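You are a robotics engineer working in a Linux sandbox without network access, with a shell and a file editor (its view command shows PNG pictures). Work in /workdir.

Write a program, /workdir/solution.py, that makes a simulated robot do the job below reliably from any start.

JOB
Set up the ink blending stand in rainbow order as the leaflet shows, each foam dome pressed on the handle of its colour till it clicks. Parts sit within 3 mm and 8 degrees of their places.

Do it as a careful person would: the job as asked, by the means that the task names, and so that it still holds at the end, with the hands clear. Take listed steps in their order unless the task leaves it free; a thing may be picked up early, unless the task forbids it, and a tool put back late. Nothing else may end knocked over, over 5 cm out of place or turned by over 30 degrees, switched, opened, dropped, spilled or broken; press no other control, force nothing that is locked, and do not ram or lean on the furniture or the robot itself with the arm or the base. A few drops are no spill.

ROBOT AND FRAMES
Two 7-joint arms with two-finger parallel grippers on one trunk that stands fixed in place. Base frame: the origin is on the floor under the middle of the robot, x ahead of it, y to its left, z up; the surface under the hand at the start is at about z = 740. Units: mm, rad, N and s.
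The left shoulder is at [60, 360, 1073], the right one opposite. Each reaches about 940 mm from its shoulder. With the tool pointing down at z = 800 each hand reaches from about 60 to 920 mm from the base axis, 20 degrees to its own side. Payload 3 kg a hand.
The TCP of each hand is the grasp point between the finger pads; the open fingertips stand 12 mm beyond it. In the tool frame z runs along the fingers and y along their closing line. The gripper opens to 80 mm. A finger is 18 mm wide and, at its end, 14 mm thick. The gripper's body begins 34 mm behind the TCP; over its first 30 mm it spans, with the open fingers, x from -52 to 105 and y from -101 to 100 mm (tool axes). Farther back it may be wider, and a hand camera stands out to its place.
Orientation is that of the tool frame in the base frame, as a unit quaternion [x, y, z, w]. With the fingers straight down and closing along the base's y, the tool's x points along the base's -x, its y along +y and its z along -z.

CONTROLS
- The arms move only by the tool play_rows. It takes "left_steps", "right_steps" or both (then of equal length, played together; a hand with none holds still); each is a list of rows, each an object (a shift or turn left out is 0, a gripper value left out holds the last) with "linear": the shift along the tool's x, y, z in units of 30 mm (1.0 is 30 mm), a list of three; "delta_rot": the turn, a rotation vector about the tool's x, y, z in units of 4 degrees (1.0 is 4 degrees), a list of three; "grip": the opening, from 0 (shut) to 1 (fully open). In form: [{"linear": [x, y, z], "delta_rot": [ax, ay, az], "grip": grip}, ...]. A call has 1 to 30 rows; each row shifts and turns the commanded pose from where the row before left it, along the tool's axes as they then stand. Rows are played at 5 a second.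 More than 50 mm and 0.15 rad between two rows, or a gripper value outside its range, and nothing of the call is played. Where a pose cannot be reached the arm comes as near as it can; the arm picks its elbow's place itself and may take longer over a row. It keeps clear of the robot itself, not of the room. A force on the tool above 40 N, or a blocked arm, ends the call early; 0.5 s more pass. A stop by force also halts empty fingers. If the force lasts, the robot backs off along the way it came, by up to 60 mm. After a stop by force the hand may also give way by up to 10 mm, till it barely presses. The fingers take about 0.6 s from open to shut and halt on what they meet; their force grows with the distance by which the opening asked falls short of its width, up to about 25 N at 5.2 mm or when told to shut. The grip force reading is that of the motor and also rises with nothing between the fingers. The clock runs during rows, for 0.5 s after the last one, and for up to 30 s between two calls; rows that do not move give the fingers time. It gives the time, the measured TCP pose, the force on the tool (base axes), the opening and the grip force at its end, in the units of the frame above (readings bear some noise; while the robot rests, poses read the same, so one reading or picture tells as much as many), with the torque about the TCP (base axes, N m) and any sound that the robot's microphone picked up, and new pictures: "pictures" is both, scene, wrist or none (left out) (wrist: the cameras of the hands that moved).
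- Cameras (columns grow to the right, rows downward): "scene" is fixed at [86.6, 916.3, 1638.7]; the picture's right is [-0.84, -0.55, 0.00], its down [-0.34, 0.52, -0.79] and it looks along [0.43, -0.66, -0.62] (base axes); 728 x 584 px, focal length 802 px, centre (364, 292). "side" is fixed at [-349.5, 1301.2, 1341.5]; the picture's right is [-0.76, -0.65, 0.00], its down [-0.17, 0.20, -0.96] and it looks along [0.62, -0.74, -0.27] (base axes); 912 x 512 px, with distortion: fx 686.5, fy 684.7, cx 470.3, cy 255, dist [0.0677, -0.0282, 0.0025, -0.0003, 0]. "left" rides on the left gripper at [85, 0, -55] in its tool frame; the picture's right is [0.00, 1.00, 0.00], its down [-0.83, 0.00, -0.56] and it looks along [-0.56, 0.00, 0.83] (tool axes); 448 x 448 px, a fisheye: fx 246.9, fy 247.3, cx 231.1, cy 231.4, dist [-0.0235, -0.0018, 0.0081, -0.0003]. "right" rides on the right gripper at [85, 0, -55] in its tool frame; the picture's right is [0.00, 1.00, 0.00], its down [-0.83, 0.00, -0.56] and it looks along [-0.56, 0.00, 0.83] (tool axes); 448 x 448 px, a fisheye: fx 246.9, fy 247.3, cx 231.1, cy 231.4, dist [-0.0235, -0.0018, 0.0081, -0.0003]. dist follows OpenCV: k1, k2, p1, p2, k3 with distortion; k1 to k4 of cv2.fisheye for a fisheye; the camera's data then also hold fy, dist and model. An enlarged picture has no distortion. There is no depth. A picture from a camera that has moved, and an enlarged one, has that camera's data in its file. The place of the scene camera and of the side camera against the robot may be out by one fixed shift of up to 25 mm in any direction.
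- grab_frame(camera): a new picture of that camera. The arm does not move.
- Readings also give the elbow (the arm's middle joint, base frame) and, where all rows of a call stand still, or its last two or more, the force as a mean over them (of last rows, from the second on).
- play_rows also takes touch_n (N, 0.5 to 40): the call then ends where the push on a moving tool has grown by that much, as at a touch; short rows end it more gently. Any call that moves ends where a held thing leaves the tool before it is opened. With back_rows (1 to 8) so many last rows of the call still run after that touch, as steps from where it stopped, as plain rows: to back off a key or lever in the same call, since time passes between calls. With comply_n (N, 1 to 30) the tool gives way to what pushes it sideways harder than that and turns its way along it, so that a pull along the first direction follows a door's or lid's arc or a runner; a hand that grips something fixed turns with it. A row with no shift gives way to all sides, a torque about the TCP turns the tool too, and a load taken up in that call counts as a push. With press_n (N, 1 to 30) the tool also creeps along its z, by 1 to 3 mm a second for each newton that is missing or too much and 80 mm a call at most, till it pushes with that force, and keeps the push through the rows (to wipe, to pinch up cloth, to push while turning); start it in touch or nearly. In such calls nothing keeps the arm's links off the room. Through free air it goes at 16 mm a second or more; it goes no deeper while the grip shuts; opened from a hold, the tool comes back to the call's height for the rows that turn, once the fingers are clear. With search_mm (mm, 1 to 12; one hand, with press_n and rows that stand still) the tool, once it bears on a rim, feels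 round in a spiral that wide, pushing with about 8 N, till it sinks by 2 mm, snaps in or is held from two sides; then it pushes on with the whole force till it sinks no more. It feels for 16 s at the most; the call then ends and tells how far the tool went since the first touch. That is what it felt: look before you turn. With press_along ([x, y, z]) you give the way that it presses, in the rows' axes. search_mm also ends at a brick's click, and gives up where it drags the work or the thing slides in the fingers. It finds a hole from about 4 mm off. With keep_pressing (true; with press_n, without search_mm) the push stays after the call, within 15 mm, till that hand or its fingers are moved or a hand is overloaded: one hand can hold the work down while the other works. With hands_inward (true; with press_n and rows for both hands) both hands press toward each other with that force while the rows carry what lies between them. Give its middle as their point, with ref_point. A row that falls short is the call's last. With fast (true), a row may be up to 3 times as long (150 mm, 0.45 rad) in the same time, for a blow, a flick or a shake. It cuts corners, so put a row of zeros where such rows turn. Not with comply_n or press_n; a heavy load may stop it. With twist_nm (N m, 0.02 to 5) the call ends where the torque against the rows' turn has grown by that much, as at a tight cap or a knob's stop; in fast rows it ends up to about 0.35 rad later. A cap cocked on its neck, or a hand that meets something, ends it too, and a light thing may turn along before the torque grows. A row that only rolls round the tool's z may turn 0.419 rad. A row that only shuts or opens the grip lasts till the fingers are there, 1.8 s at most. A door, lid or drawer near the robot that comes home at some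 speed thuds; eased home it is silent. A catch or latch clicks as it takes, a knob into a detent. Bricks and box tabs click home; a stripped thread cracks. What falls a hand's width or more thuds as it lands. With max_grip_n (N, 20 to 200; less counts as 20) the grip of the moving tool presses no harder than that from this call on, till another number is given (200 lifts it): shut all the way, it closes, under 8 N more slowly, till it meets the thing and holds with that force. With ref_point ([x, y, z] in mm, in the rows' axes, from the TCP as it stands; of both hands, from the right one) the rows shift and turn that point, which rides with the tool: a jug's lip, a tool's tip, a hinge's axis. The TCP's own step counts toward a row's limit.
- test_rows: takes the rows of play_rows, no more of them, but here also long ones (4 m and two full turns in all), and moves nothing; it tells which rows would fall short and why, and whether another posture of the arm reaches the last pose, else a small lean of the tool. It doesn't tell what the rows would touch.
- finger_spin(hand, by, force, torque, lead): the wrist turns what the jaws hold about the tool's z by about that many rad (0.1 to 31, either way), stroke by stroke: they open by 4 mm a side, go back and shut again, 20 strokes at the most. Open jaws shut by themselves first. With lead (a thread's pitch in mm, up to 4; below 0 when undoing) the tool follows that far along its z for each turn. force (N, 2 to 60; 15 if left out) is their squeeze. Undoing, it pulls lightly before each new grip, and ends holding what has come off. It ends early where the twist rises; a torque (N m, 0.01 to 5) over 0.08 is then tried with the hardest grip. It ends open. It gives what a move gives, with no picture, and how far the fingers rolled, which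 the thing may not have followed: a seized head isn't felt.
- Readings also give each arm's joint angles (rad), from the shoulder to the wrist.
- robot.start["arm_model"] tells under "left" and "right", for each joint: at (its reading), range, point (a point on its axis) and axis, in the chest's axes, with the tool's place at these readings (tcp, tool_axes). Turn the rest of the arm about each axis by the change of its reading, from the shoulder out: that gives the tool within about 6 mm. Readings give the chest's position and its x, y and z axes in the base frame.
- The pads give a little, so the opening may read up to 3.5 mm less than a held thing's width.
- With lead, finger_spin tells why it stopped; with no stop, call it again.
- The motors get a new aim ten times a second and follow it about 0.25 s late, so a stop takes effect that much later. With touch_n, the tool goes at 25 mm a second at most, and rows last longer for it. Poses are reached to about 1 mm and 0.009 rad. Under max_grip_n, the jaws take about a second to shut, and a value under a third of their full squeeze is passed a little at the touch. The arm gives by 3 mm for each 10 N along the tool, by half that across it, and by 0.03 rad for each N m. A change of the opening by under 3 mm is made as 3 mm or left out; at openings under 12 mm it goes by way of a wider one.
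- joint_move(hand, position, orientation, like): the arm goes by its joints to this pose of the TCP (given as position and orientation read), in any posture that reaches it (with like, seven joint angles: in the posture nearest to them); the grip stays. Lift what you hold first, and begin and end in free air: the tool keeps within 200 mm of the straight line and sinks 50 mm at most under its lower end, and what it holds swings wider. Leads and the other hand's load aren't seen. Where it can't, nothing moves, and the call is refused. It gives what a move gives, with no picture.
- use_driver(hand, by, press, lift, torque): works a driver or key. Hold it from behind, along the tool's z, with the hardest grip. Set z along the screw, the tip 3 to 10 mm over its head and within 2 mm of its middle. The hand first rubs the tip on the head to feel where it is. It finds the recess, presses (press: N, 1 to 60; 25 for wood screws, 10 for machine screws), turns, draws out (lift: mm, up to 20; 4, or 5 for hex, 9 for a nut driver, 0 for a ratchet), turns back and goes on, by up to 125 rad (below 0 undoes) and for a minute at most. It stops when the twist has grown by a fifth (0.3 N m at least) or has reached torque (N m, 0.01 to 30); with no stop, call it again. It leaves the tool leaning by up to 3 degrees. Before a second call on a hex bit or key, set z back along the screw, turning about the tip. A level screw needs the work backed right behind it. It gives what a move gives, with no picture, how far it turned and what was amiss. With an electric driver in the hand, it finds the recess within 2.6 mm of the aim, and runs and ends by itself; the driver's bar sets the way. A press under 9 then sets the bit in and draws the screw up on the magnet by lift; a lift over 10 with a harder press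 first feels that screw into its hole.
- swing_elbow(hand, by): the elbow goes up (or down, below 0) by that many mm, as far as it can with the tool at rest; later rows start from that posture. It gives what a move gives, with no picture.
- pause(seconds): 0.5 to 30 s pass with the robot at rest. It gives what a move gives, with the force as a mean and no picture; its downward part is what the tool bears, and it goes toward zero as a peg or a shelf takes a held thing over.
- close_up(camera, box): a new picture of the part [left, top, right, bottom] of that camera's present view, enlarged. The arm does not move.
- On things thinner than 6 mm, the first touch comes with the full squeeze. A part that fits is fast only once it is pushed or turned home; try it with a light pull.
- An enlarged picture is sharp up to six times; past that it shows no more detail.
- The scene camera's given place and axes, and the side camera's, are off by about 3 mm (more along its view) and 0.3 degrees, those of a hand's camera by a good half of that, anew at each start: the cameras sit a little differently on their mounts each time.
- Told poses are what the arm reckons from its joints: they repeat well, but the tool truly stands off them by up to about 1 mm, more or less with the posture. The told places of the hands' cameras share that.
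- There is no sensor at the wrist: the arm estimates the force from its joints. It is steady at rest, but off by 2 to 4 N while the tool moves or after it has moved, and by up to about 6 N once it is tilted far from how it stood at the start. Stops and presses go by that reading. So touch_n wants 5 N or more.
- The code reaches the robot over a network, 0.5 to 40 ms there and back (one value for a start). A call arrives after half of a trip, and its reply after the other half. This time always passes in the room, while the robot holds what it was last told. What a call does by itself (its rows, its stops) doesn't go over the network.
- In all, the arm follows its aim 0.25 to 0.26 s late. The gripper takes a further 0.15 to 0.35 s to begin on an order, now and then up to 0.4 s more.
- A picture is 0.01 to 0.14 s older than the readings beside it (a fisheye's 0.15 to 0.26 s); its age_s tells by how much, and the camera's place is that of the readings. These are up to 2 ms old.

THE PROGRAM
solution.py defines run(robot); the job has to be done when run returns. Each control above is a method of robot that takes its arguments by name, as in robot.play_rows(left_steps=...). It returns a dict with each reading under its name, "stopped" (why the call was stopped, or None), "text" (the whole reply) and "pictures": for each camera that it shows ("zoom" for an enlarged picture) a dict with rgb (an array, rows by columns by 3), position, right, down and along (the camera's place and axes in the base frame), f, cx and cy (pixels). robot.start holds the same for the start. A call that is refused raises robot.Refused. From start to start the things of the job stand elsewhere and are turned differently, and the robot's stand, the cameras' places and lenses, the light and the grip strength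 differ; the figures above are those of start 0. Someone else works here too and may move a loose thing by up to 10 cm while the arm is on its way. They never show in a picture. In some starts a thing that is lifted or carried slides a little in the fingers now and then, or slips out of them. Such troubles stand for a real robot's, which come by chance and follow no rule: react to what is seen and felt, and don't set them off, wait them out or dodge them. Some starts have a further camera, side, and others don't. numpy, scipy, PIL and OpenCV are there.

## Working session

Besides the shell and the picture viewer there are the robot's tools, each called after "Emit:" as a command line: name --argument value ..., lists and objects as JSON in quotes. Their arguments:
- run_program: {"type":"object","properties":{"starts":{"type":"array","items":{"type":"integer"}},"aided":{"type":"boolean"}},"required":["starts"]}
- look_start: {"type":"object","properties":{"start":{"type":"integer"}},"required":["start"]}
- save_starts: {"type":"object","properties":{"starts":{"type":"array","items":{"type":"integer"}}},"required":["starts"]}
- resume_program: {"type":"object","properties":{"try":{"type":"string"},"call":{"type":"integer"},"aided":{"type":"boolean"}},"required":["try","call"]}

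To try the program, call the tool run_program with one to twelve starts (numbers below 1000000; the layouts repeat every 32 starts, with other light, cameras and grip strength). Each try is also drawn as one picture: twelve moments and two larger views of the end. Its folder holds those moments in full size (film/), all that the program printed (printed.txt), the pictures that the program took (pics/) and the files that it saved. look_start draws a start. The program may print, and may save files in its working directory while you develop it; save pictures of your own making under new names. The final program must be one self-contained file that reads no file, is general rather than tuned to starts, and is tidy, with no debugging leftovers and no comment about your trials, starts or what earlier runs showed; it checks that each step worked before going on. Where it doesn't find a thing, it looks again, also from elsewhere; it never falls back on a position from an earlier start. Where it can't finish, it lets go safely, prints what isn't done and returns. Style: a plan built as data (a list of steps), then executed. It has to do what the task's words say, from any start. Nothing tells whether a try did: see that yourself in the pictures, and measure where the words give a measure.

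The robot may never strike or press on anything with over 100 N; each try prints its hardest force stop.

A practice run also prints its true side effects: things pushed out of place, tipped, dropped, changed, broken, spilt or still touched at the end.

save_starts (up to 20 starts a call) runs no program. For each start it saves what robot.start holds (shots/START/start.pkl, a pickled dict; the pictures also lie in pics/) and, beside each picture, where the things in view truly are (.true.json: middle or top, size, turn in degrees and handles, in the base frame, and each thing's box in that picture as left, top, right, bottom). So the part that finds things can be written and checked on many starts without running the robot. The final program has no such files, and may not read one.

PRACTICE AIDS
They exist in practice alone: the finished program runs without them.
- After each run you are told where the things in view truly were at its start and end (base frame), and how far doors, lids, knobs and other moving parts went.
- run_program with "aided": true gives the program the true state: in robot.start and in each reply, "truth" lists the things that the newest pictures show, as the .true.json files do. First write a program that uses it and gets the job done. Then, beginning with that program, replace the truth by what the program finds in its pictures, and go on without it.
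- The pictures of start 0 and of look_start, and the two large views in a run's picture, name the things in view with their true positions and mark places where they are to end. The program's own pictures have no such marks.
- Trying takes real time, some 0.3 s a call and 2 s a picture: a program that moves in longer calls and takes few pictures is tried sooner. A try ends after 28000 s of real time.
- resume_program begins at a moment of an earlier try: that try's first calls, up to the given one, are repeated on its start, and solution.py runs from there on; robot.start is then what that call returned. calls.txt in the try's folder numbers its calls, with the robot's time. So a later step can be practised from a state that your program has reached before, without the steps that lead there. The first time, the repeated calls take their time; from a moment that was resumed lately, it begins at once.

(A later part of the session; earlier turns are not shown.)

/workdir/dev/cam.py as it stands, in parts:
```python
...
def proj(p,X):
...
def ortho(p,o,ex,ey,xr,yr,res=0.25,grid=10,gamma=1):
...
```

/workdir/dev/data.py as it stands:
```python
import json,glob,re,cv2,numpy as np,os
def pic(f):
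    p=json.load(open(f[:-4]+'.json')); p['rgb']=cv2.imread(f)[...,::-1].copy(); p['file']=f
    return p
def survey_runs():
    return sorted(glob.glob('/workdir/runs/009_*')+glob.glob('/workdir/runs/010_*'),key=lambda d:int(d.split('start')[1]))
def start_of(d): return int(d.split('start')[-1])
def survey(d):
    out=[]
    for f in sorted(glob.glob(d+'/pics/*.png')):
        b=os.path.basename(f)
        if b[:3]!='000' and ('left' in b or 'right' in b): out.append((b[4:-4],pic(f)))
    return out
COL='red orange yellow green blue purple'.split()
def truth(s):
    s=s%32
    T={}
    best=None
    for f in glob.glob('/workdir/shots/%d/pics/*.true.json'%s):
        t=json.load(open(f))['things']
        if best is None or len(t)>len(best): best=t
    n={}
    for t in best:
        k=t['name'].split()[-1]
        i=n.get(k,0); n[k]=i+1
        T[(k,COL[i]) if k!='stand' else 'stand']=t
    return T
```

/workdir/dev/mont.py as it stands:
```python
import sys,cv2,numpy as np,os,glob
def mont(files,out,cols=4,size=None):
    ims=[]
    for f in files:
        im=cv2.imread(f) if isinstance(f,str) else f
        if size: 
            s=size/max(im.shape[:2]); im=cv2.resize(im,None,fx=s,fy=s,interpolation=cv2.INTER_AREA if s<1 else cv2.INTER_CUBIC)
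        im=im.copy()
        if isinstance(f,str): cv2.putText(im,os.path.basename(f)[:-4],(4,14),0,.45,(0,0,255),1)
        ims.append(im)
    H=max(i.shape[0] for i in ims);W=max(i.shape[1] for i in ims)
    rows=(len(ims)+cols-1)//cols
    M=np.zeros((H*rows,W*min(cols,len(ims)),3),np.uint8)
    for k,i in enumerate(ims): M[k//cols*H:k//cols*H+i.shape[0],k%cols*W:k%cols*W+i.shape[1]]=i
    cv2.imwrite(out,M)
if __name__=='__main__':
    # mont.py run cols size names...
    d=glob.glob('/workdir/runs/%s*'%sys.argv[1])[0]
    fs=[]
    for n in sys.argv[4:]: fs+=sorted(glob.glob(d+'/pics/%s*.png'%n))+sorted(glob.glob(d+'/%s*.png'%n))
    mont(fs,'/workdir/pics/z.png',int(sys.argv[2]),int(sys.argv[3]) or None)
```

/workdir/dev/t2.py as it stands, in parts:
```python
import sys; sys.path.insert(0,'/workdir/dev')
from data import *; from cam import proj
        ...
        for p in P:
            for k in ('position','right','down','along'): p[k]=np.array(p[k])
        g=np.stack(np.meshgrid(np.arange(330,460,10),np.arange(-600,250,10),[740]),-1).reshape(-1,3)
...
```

View /workdir/pics/z.png

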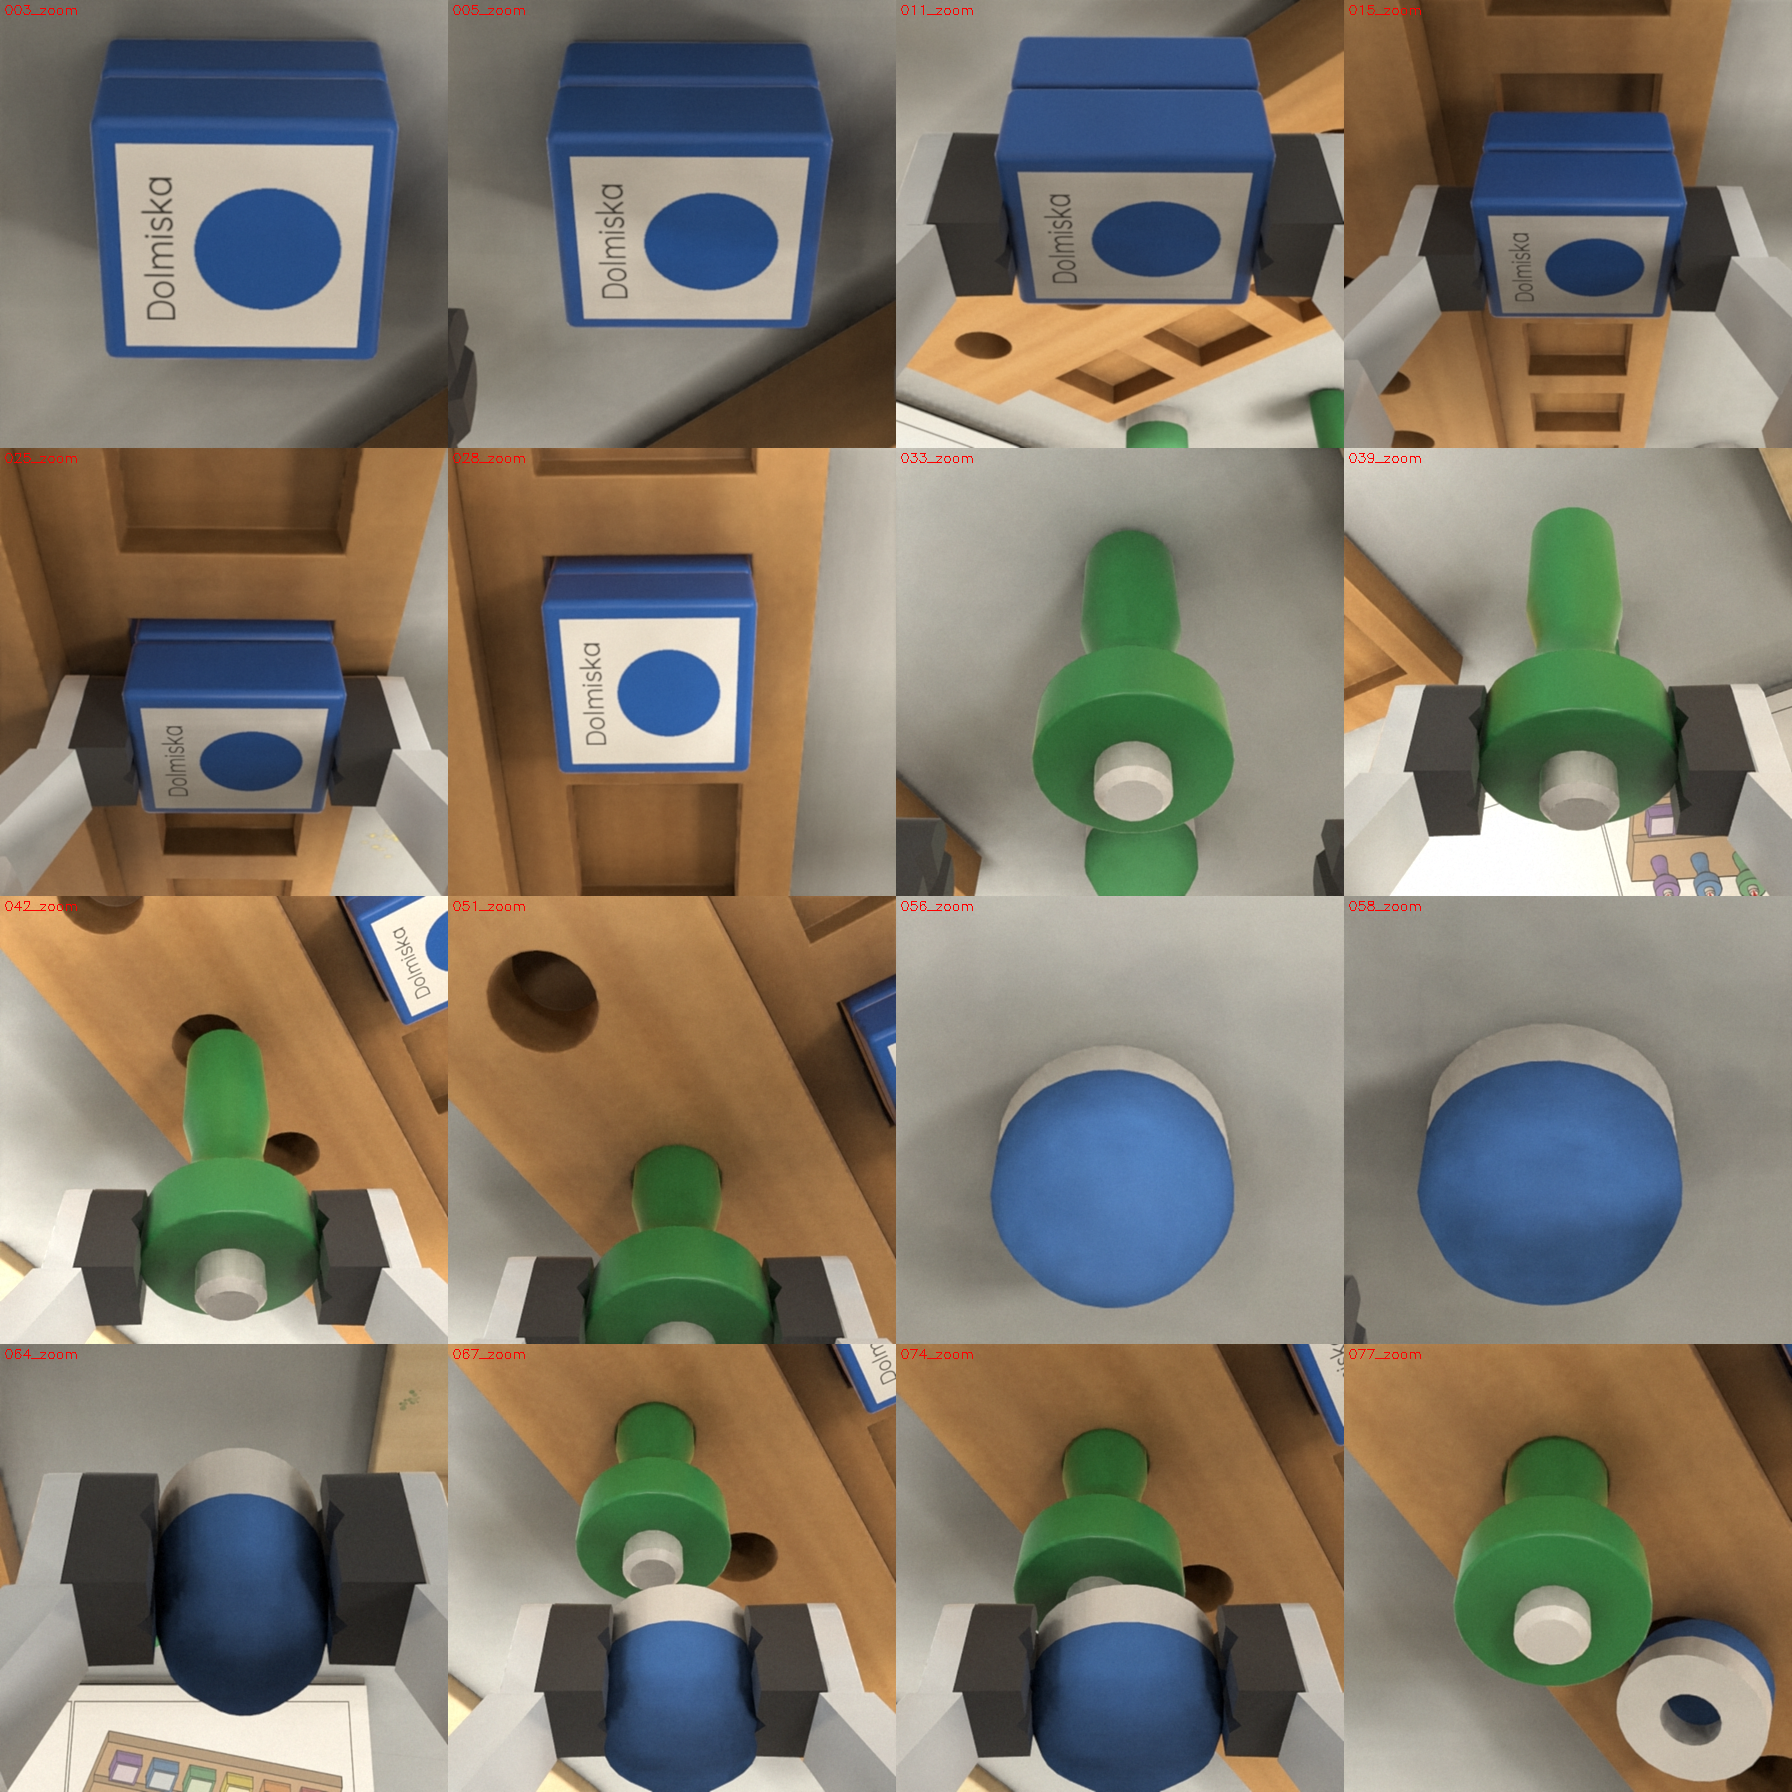

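```bash
cd /workdir; cat > dev/t3.py <<'E'
import sys; sys.path.insert(0,'/workdir/dev')
from data import *; from cam import proj
from mont import mont
ims=[]
for d in survey_runs():
    s=start_of(d)
    if s not in [int(a) for a in sys.argv[1:]]: continue
    V=survey(d)
    xs=np.arange(1150,200,-2.);ys=np.arange(750,-1050,-2.)
    X=np.stack([*np.meshgrid(xs,ys,indexing='ij'),np.full((len(xs),len(ys)),740.)],-1)
    A=np.zeros(X.shape);W=np.zeros(X.shape[:2])
    for h,p in V:
        for k in ('position','right','down','along'): p[k]=np.array(p[k])
        uv=proj(p,X).astype(np.float32)
        im=cv2.remap(p['rgb'],uv[...,0]-.5,uv[...,1]-.5,cv2.INTER_LINEAR).astype(float)
        u,v=uv[...,0],uv[...,1]
        ok=(np.hypot(u-231,v-231)<235)&(v<380)&(u>1)&(v>1)&(u<446)&~((v>285)&((u<155)|(u>305)))
        wb=np.median(im[ok&(X[...,0]<800)&(X[...,0]>300)&(X[...,1]<400)&(X[...,1]>-700)],0)
        w=ok/np.linalg.norm(X-p['position'],axis=-1)**16
        A+=im/wb*160*w[...,None];W+=w
    M=np.clip(A/(W[...,None]+1e-99),0,255).astype(np.uint8)[...,::-1].copy()
    for x in range(300,1150,100): cv2.putText(M,str(x),(0,int((1150-x)/2)+4),0,.35,(0,0,255));cv2.line(M,(25,int((1150-x)/2)),(32,int((1150-x)/2)),(0,0,255))
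    for y in range(-1000,750,100): cv2.putText(M,str(y),(int((750-y)/2)-10,20),0,.35,(0,0,255));cv2.line(M,(int((750-y)/2),0),(int((750-y)/2),8),(0,0,255))
    cv2.putText(M,str(s),(40,50),0,.8,(0,0,255))
    ims.append(M)
mont(ims,'pics/z.png',2)
E
python3 dev/t3.py 0 4 6 7 8 12 13 15
```

```text
(no output)
```

View /workdir/pics/z.png

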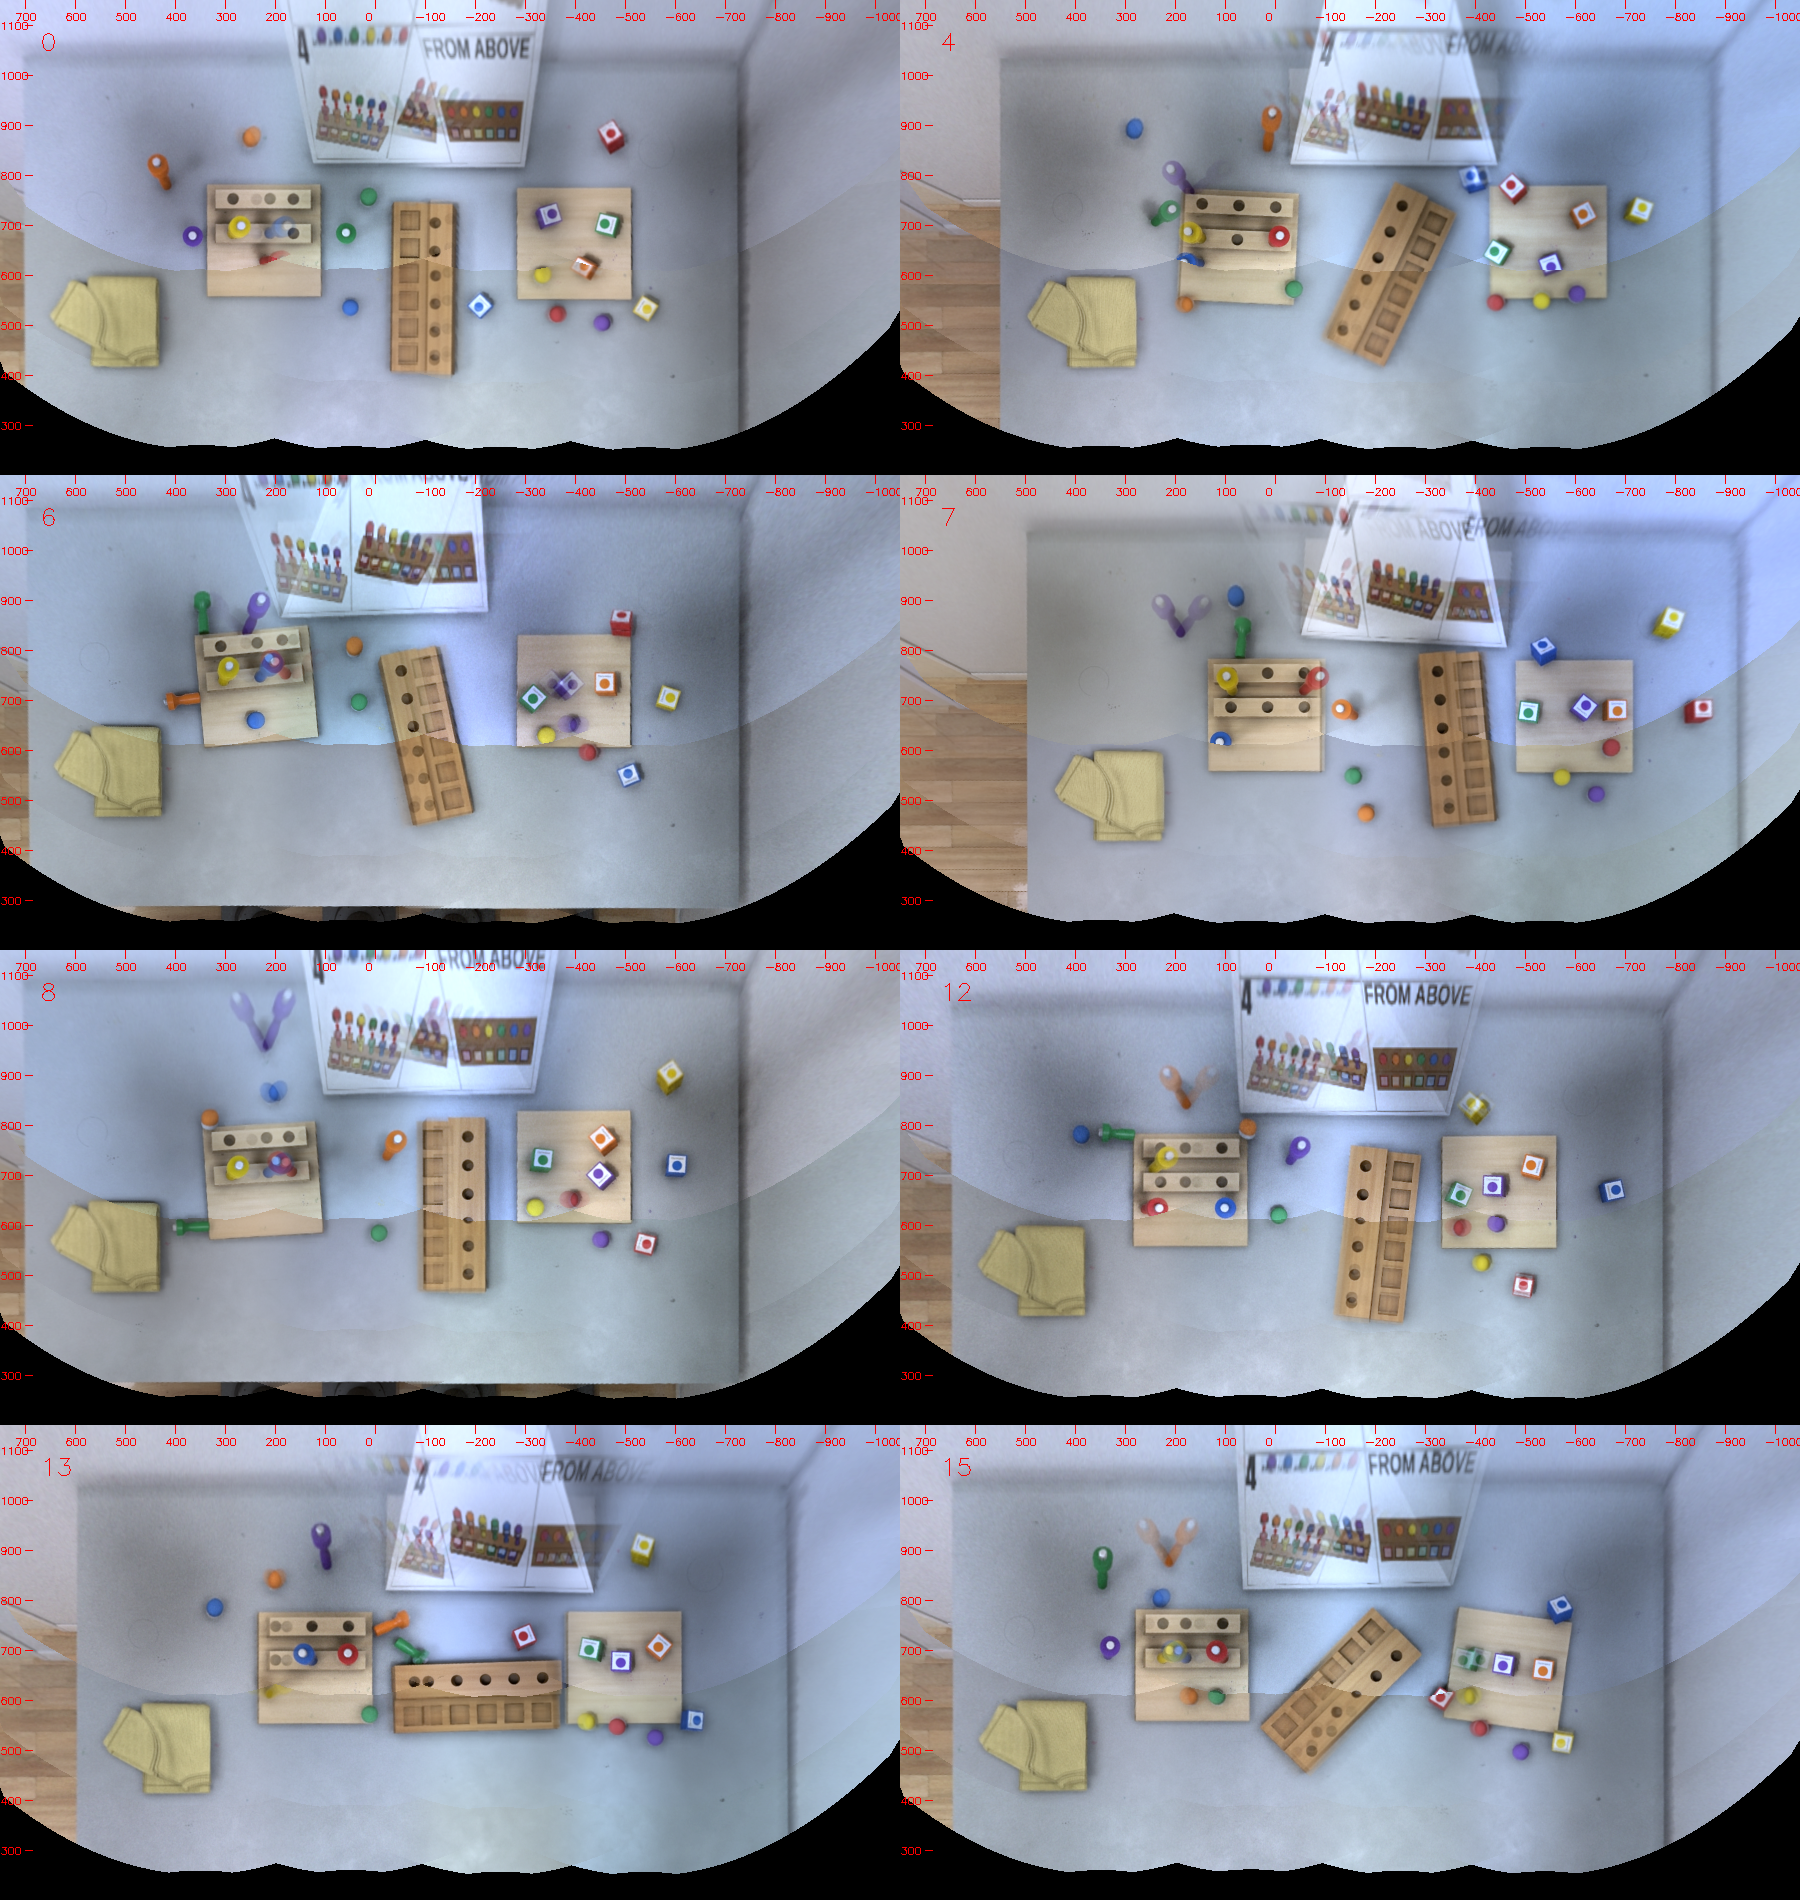

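```bash
cd /workdir; cat > dev/t4.py <<'E'
import sys; sys.path.insert(0,'/workdir/dev')
from data import *; from cam import proj,ortho
from mont import mont
V=survey('/workdir/runs/009_start0')
for h,p in V:
    for k in ('position','right','down','along'): p[k]=np.array(p[k])
best=[]
use=[p for h,p in V if abs(p['position'][1]+100)<200 and p['position'][0]>500]
for x0 in range(805,835,2):
  for lean in range(14,36,1):
    a=np.radians(lean);ey=[np.sin(a),0,np.cos(a)]
    ims=[cv2.cvtColor(ortho(p,[x0,-95,740],[0,-1,0],ey,(-150,150),(10,170),2,0),cv2.COLOR_BGR2GRAY).astype(np.float32) for p in use]
    ims=[i-cv2.GaussianBlur(i,(0,0),5) for i in ims]
    ims=[np.clip(i,-20,20) for i in ims]
    best.append((np.mean(np.mean(ims,0)**2),x0,lean))
best.sort(reverse=True);print(best[:4],len(use))
_,x0,lean=best[0];a=np.radians(lean);ey=[np.sin(a),0,np.cos(a)]
mont([ortho(p,[x0,-95,740],[0,-1,0],ey,(-260,260),(-30,350),.6,50) for p in use],'pics/z.png',2)
E
python3 dev/t4.py
```

```text
[(np.float32(109.037834), 807, 35), (np.float32(108.92228), 819, 29), (np.float32(108.55406), 819, 30), (np.float32(108.29248), 821, 28)] 4
```

View /workdir/pics/z.png

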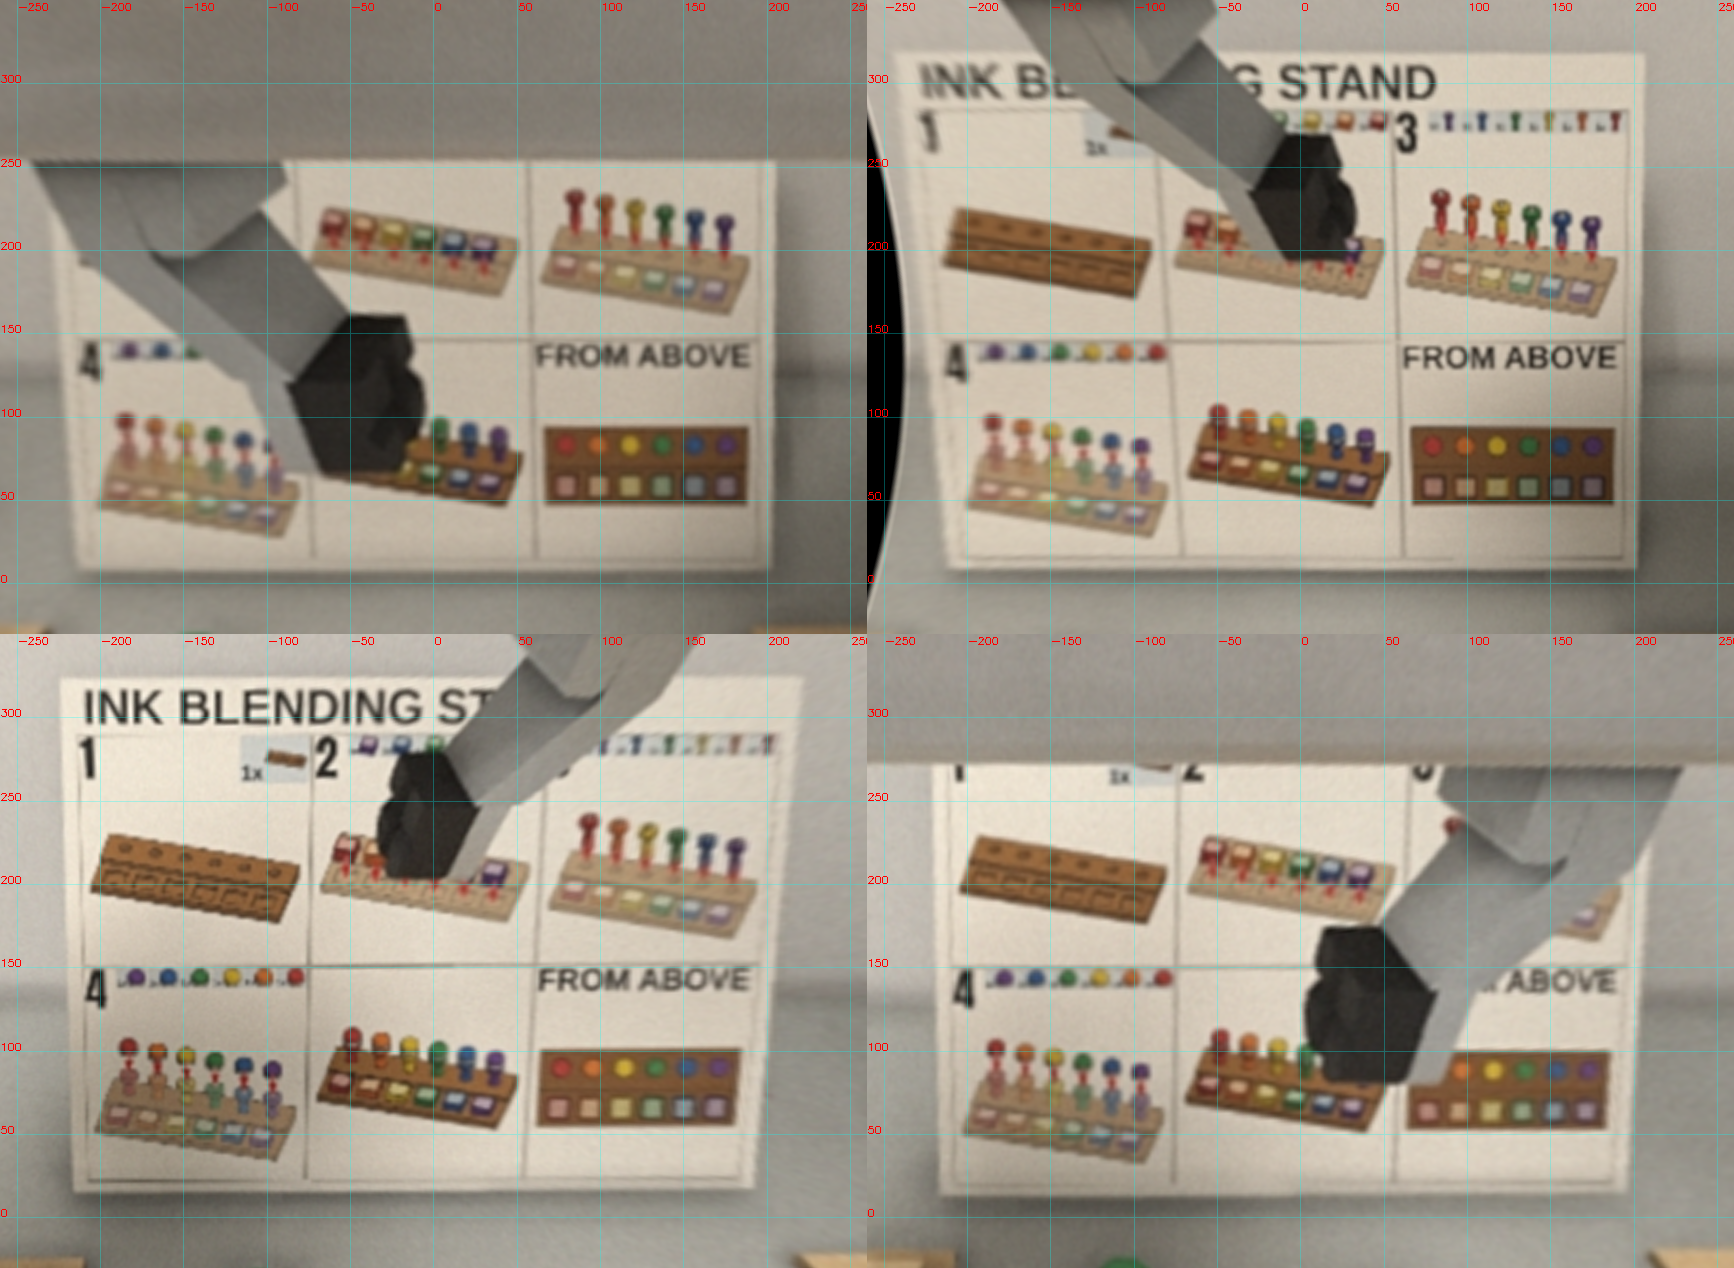

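```bash
cd /workdir; sed -i 's/^_,x0,lean=best\[0\]/x0,lean=822,28/' dev/t4.py; sed -i 's/^for x0 in range(805,835,2)/for x0 in [820]/' dev/t4.py; python3 dev/t4.py; python3 -c "
import cv2
i=cv2.imread('pics/z.png');cv2.imwrite('pics/z.png',cv2.resize(i,None,fx=.7,fy=.7,interpolation=cv2.INTER_AREA))"
```

```text
[(np.float32(108.67954), 820, 29), (np.float32(108.24996), 820, 28), (np.float32(107.27323), 820, 30), (np.float32(106.89703), 820, 27)] 4
```

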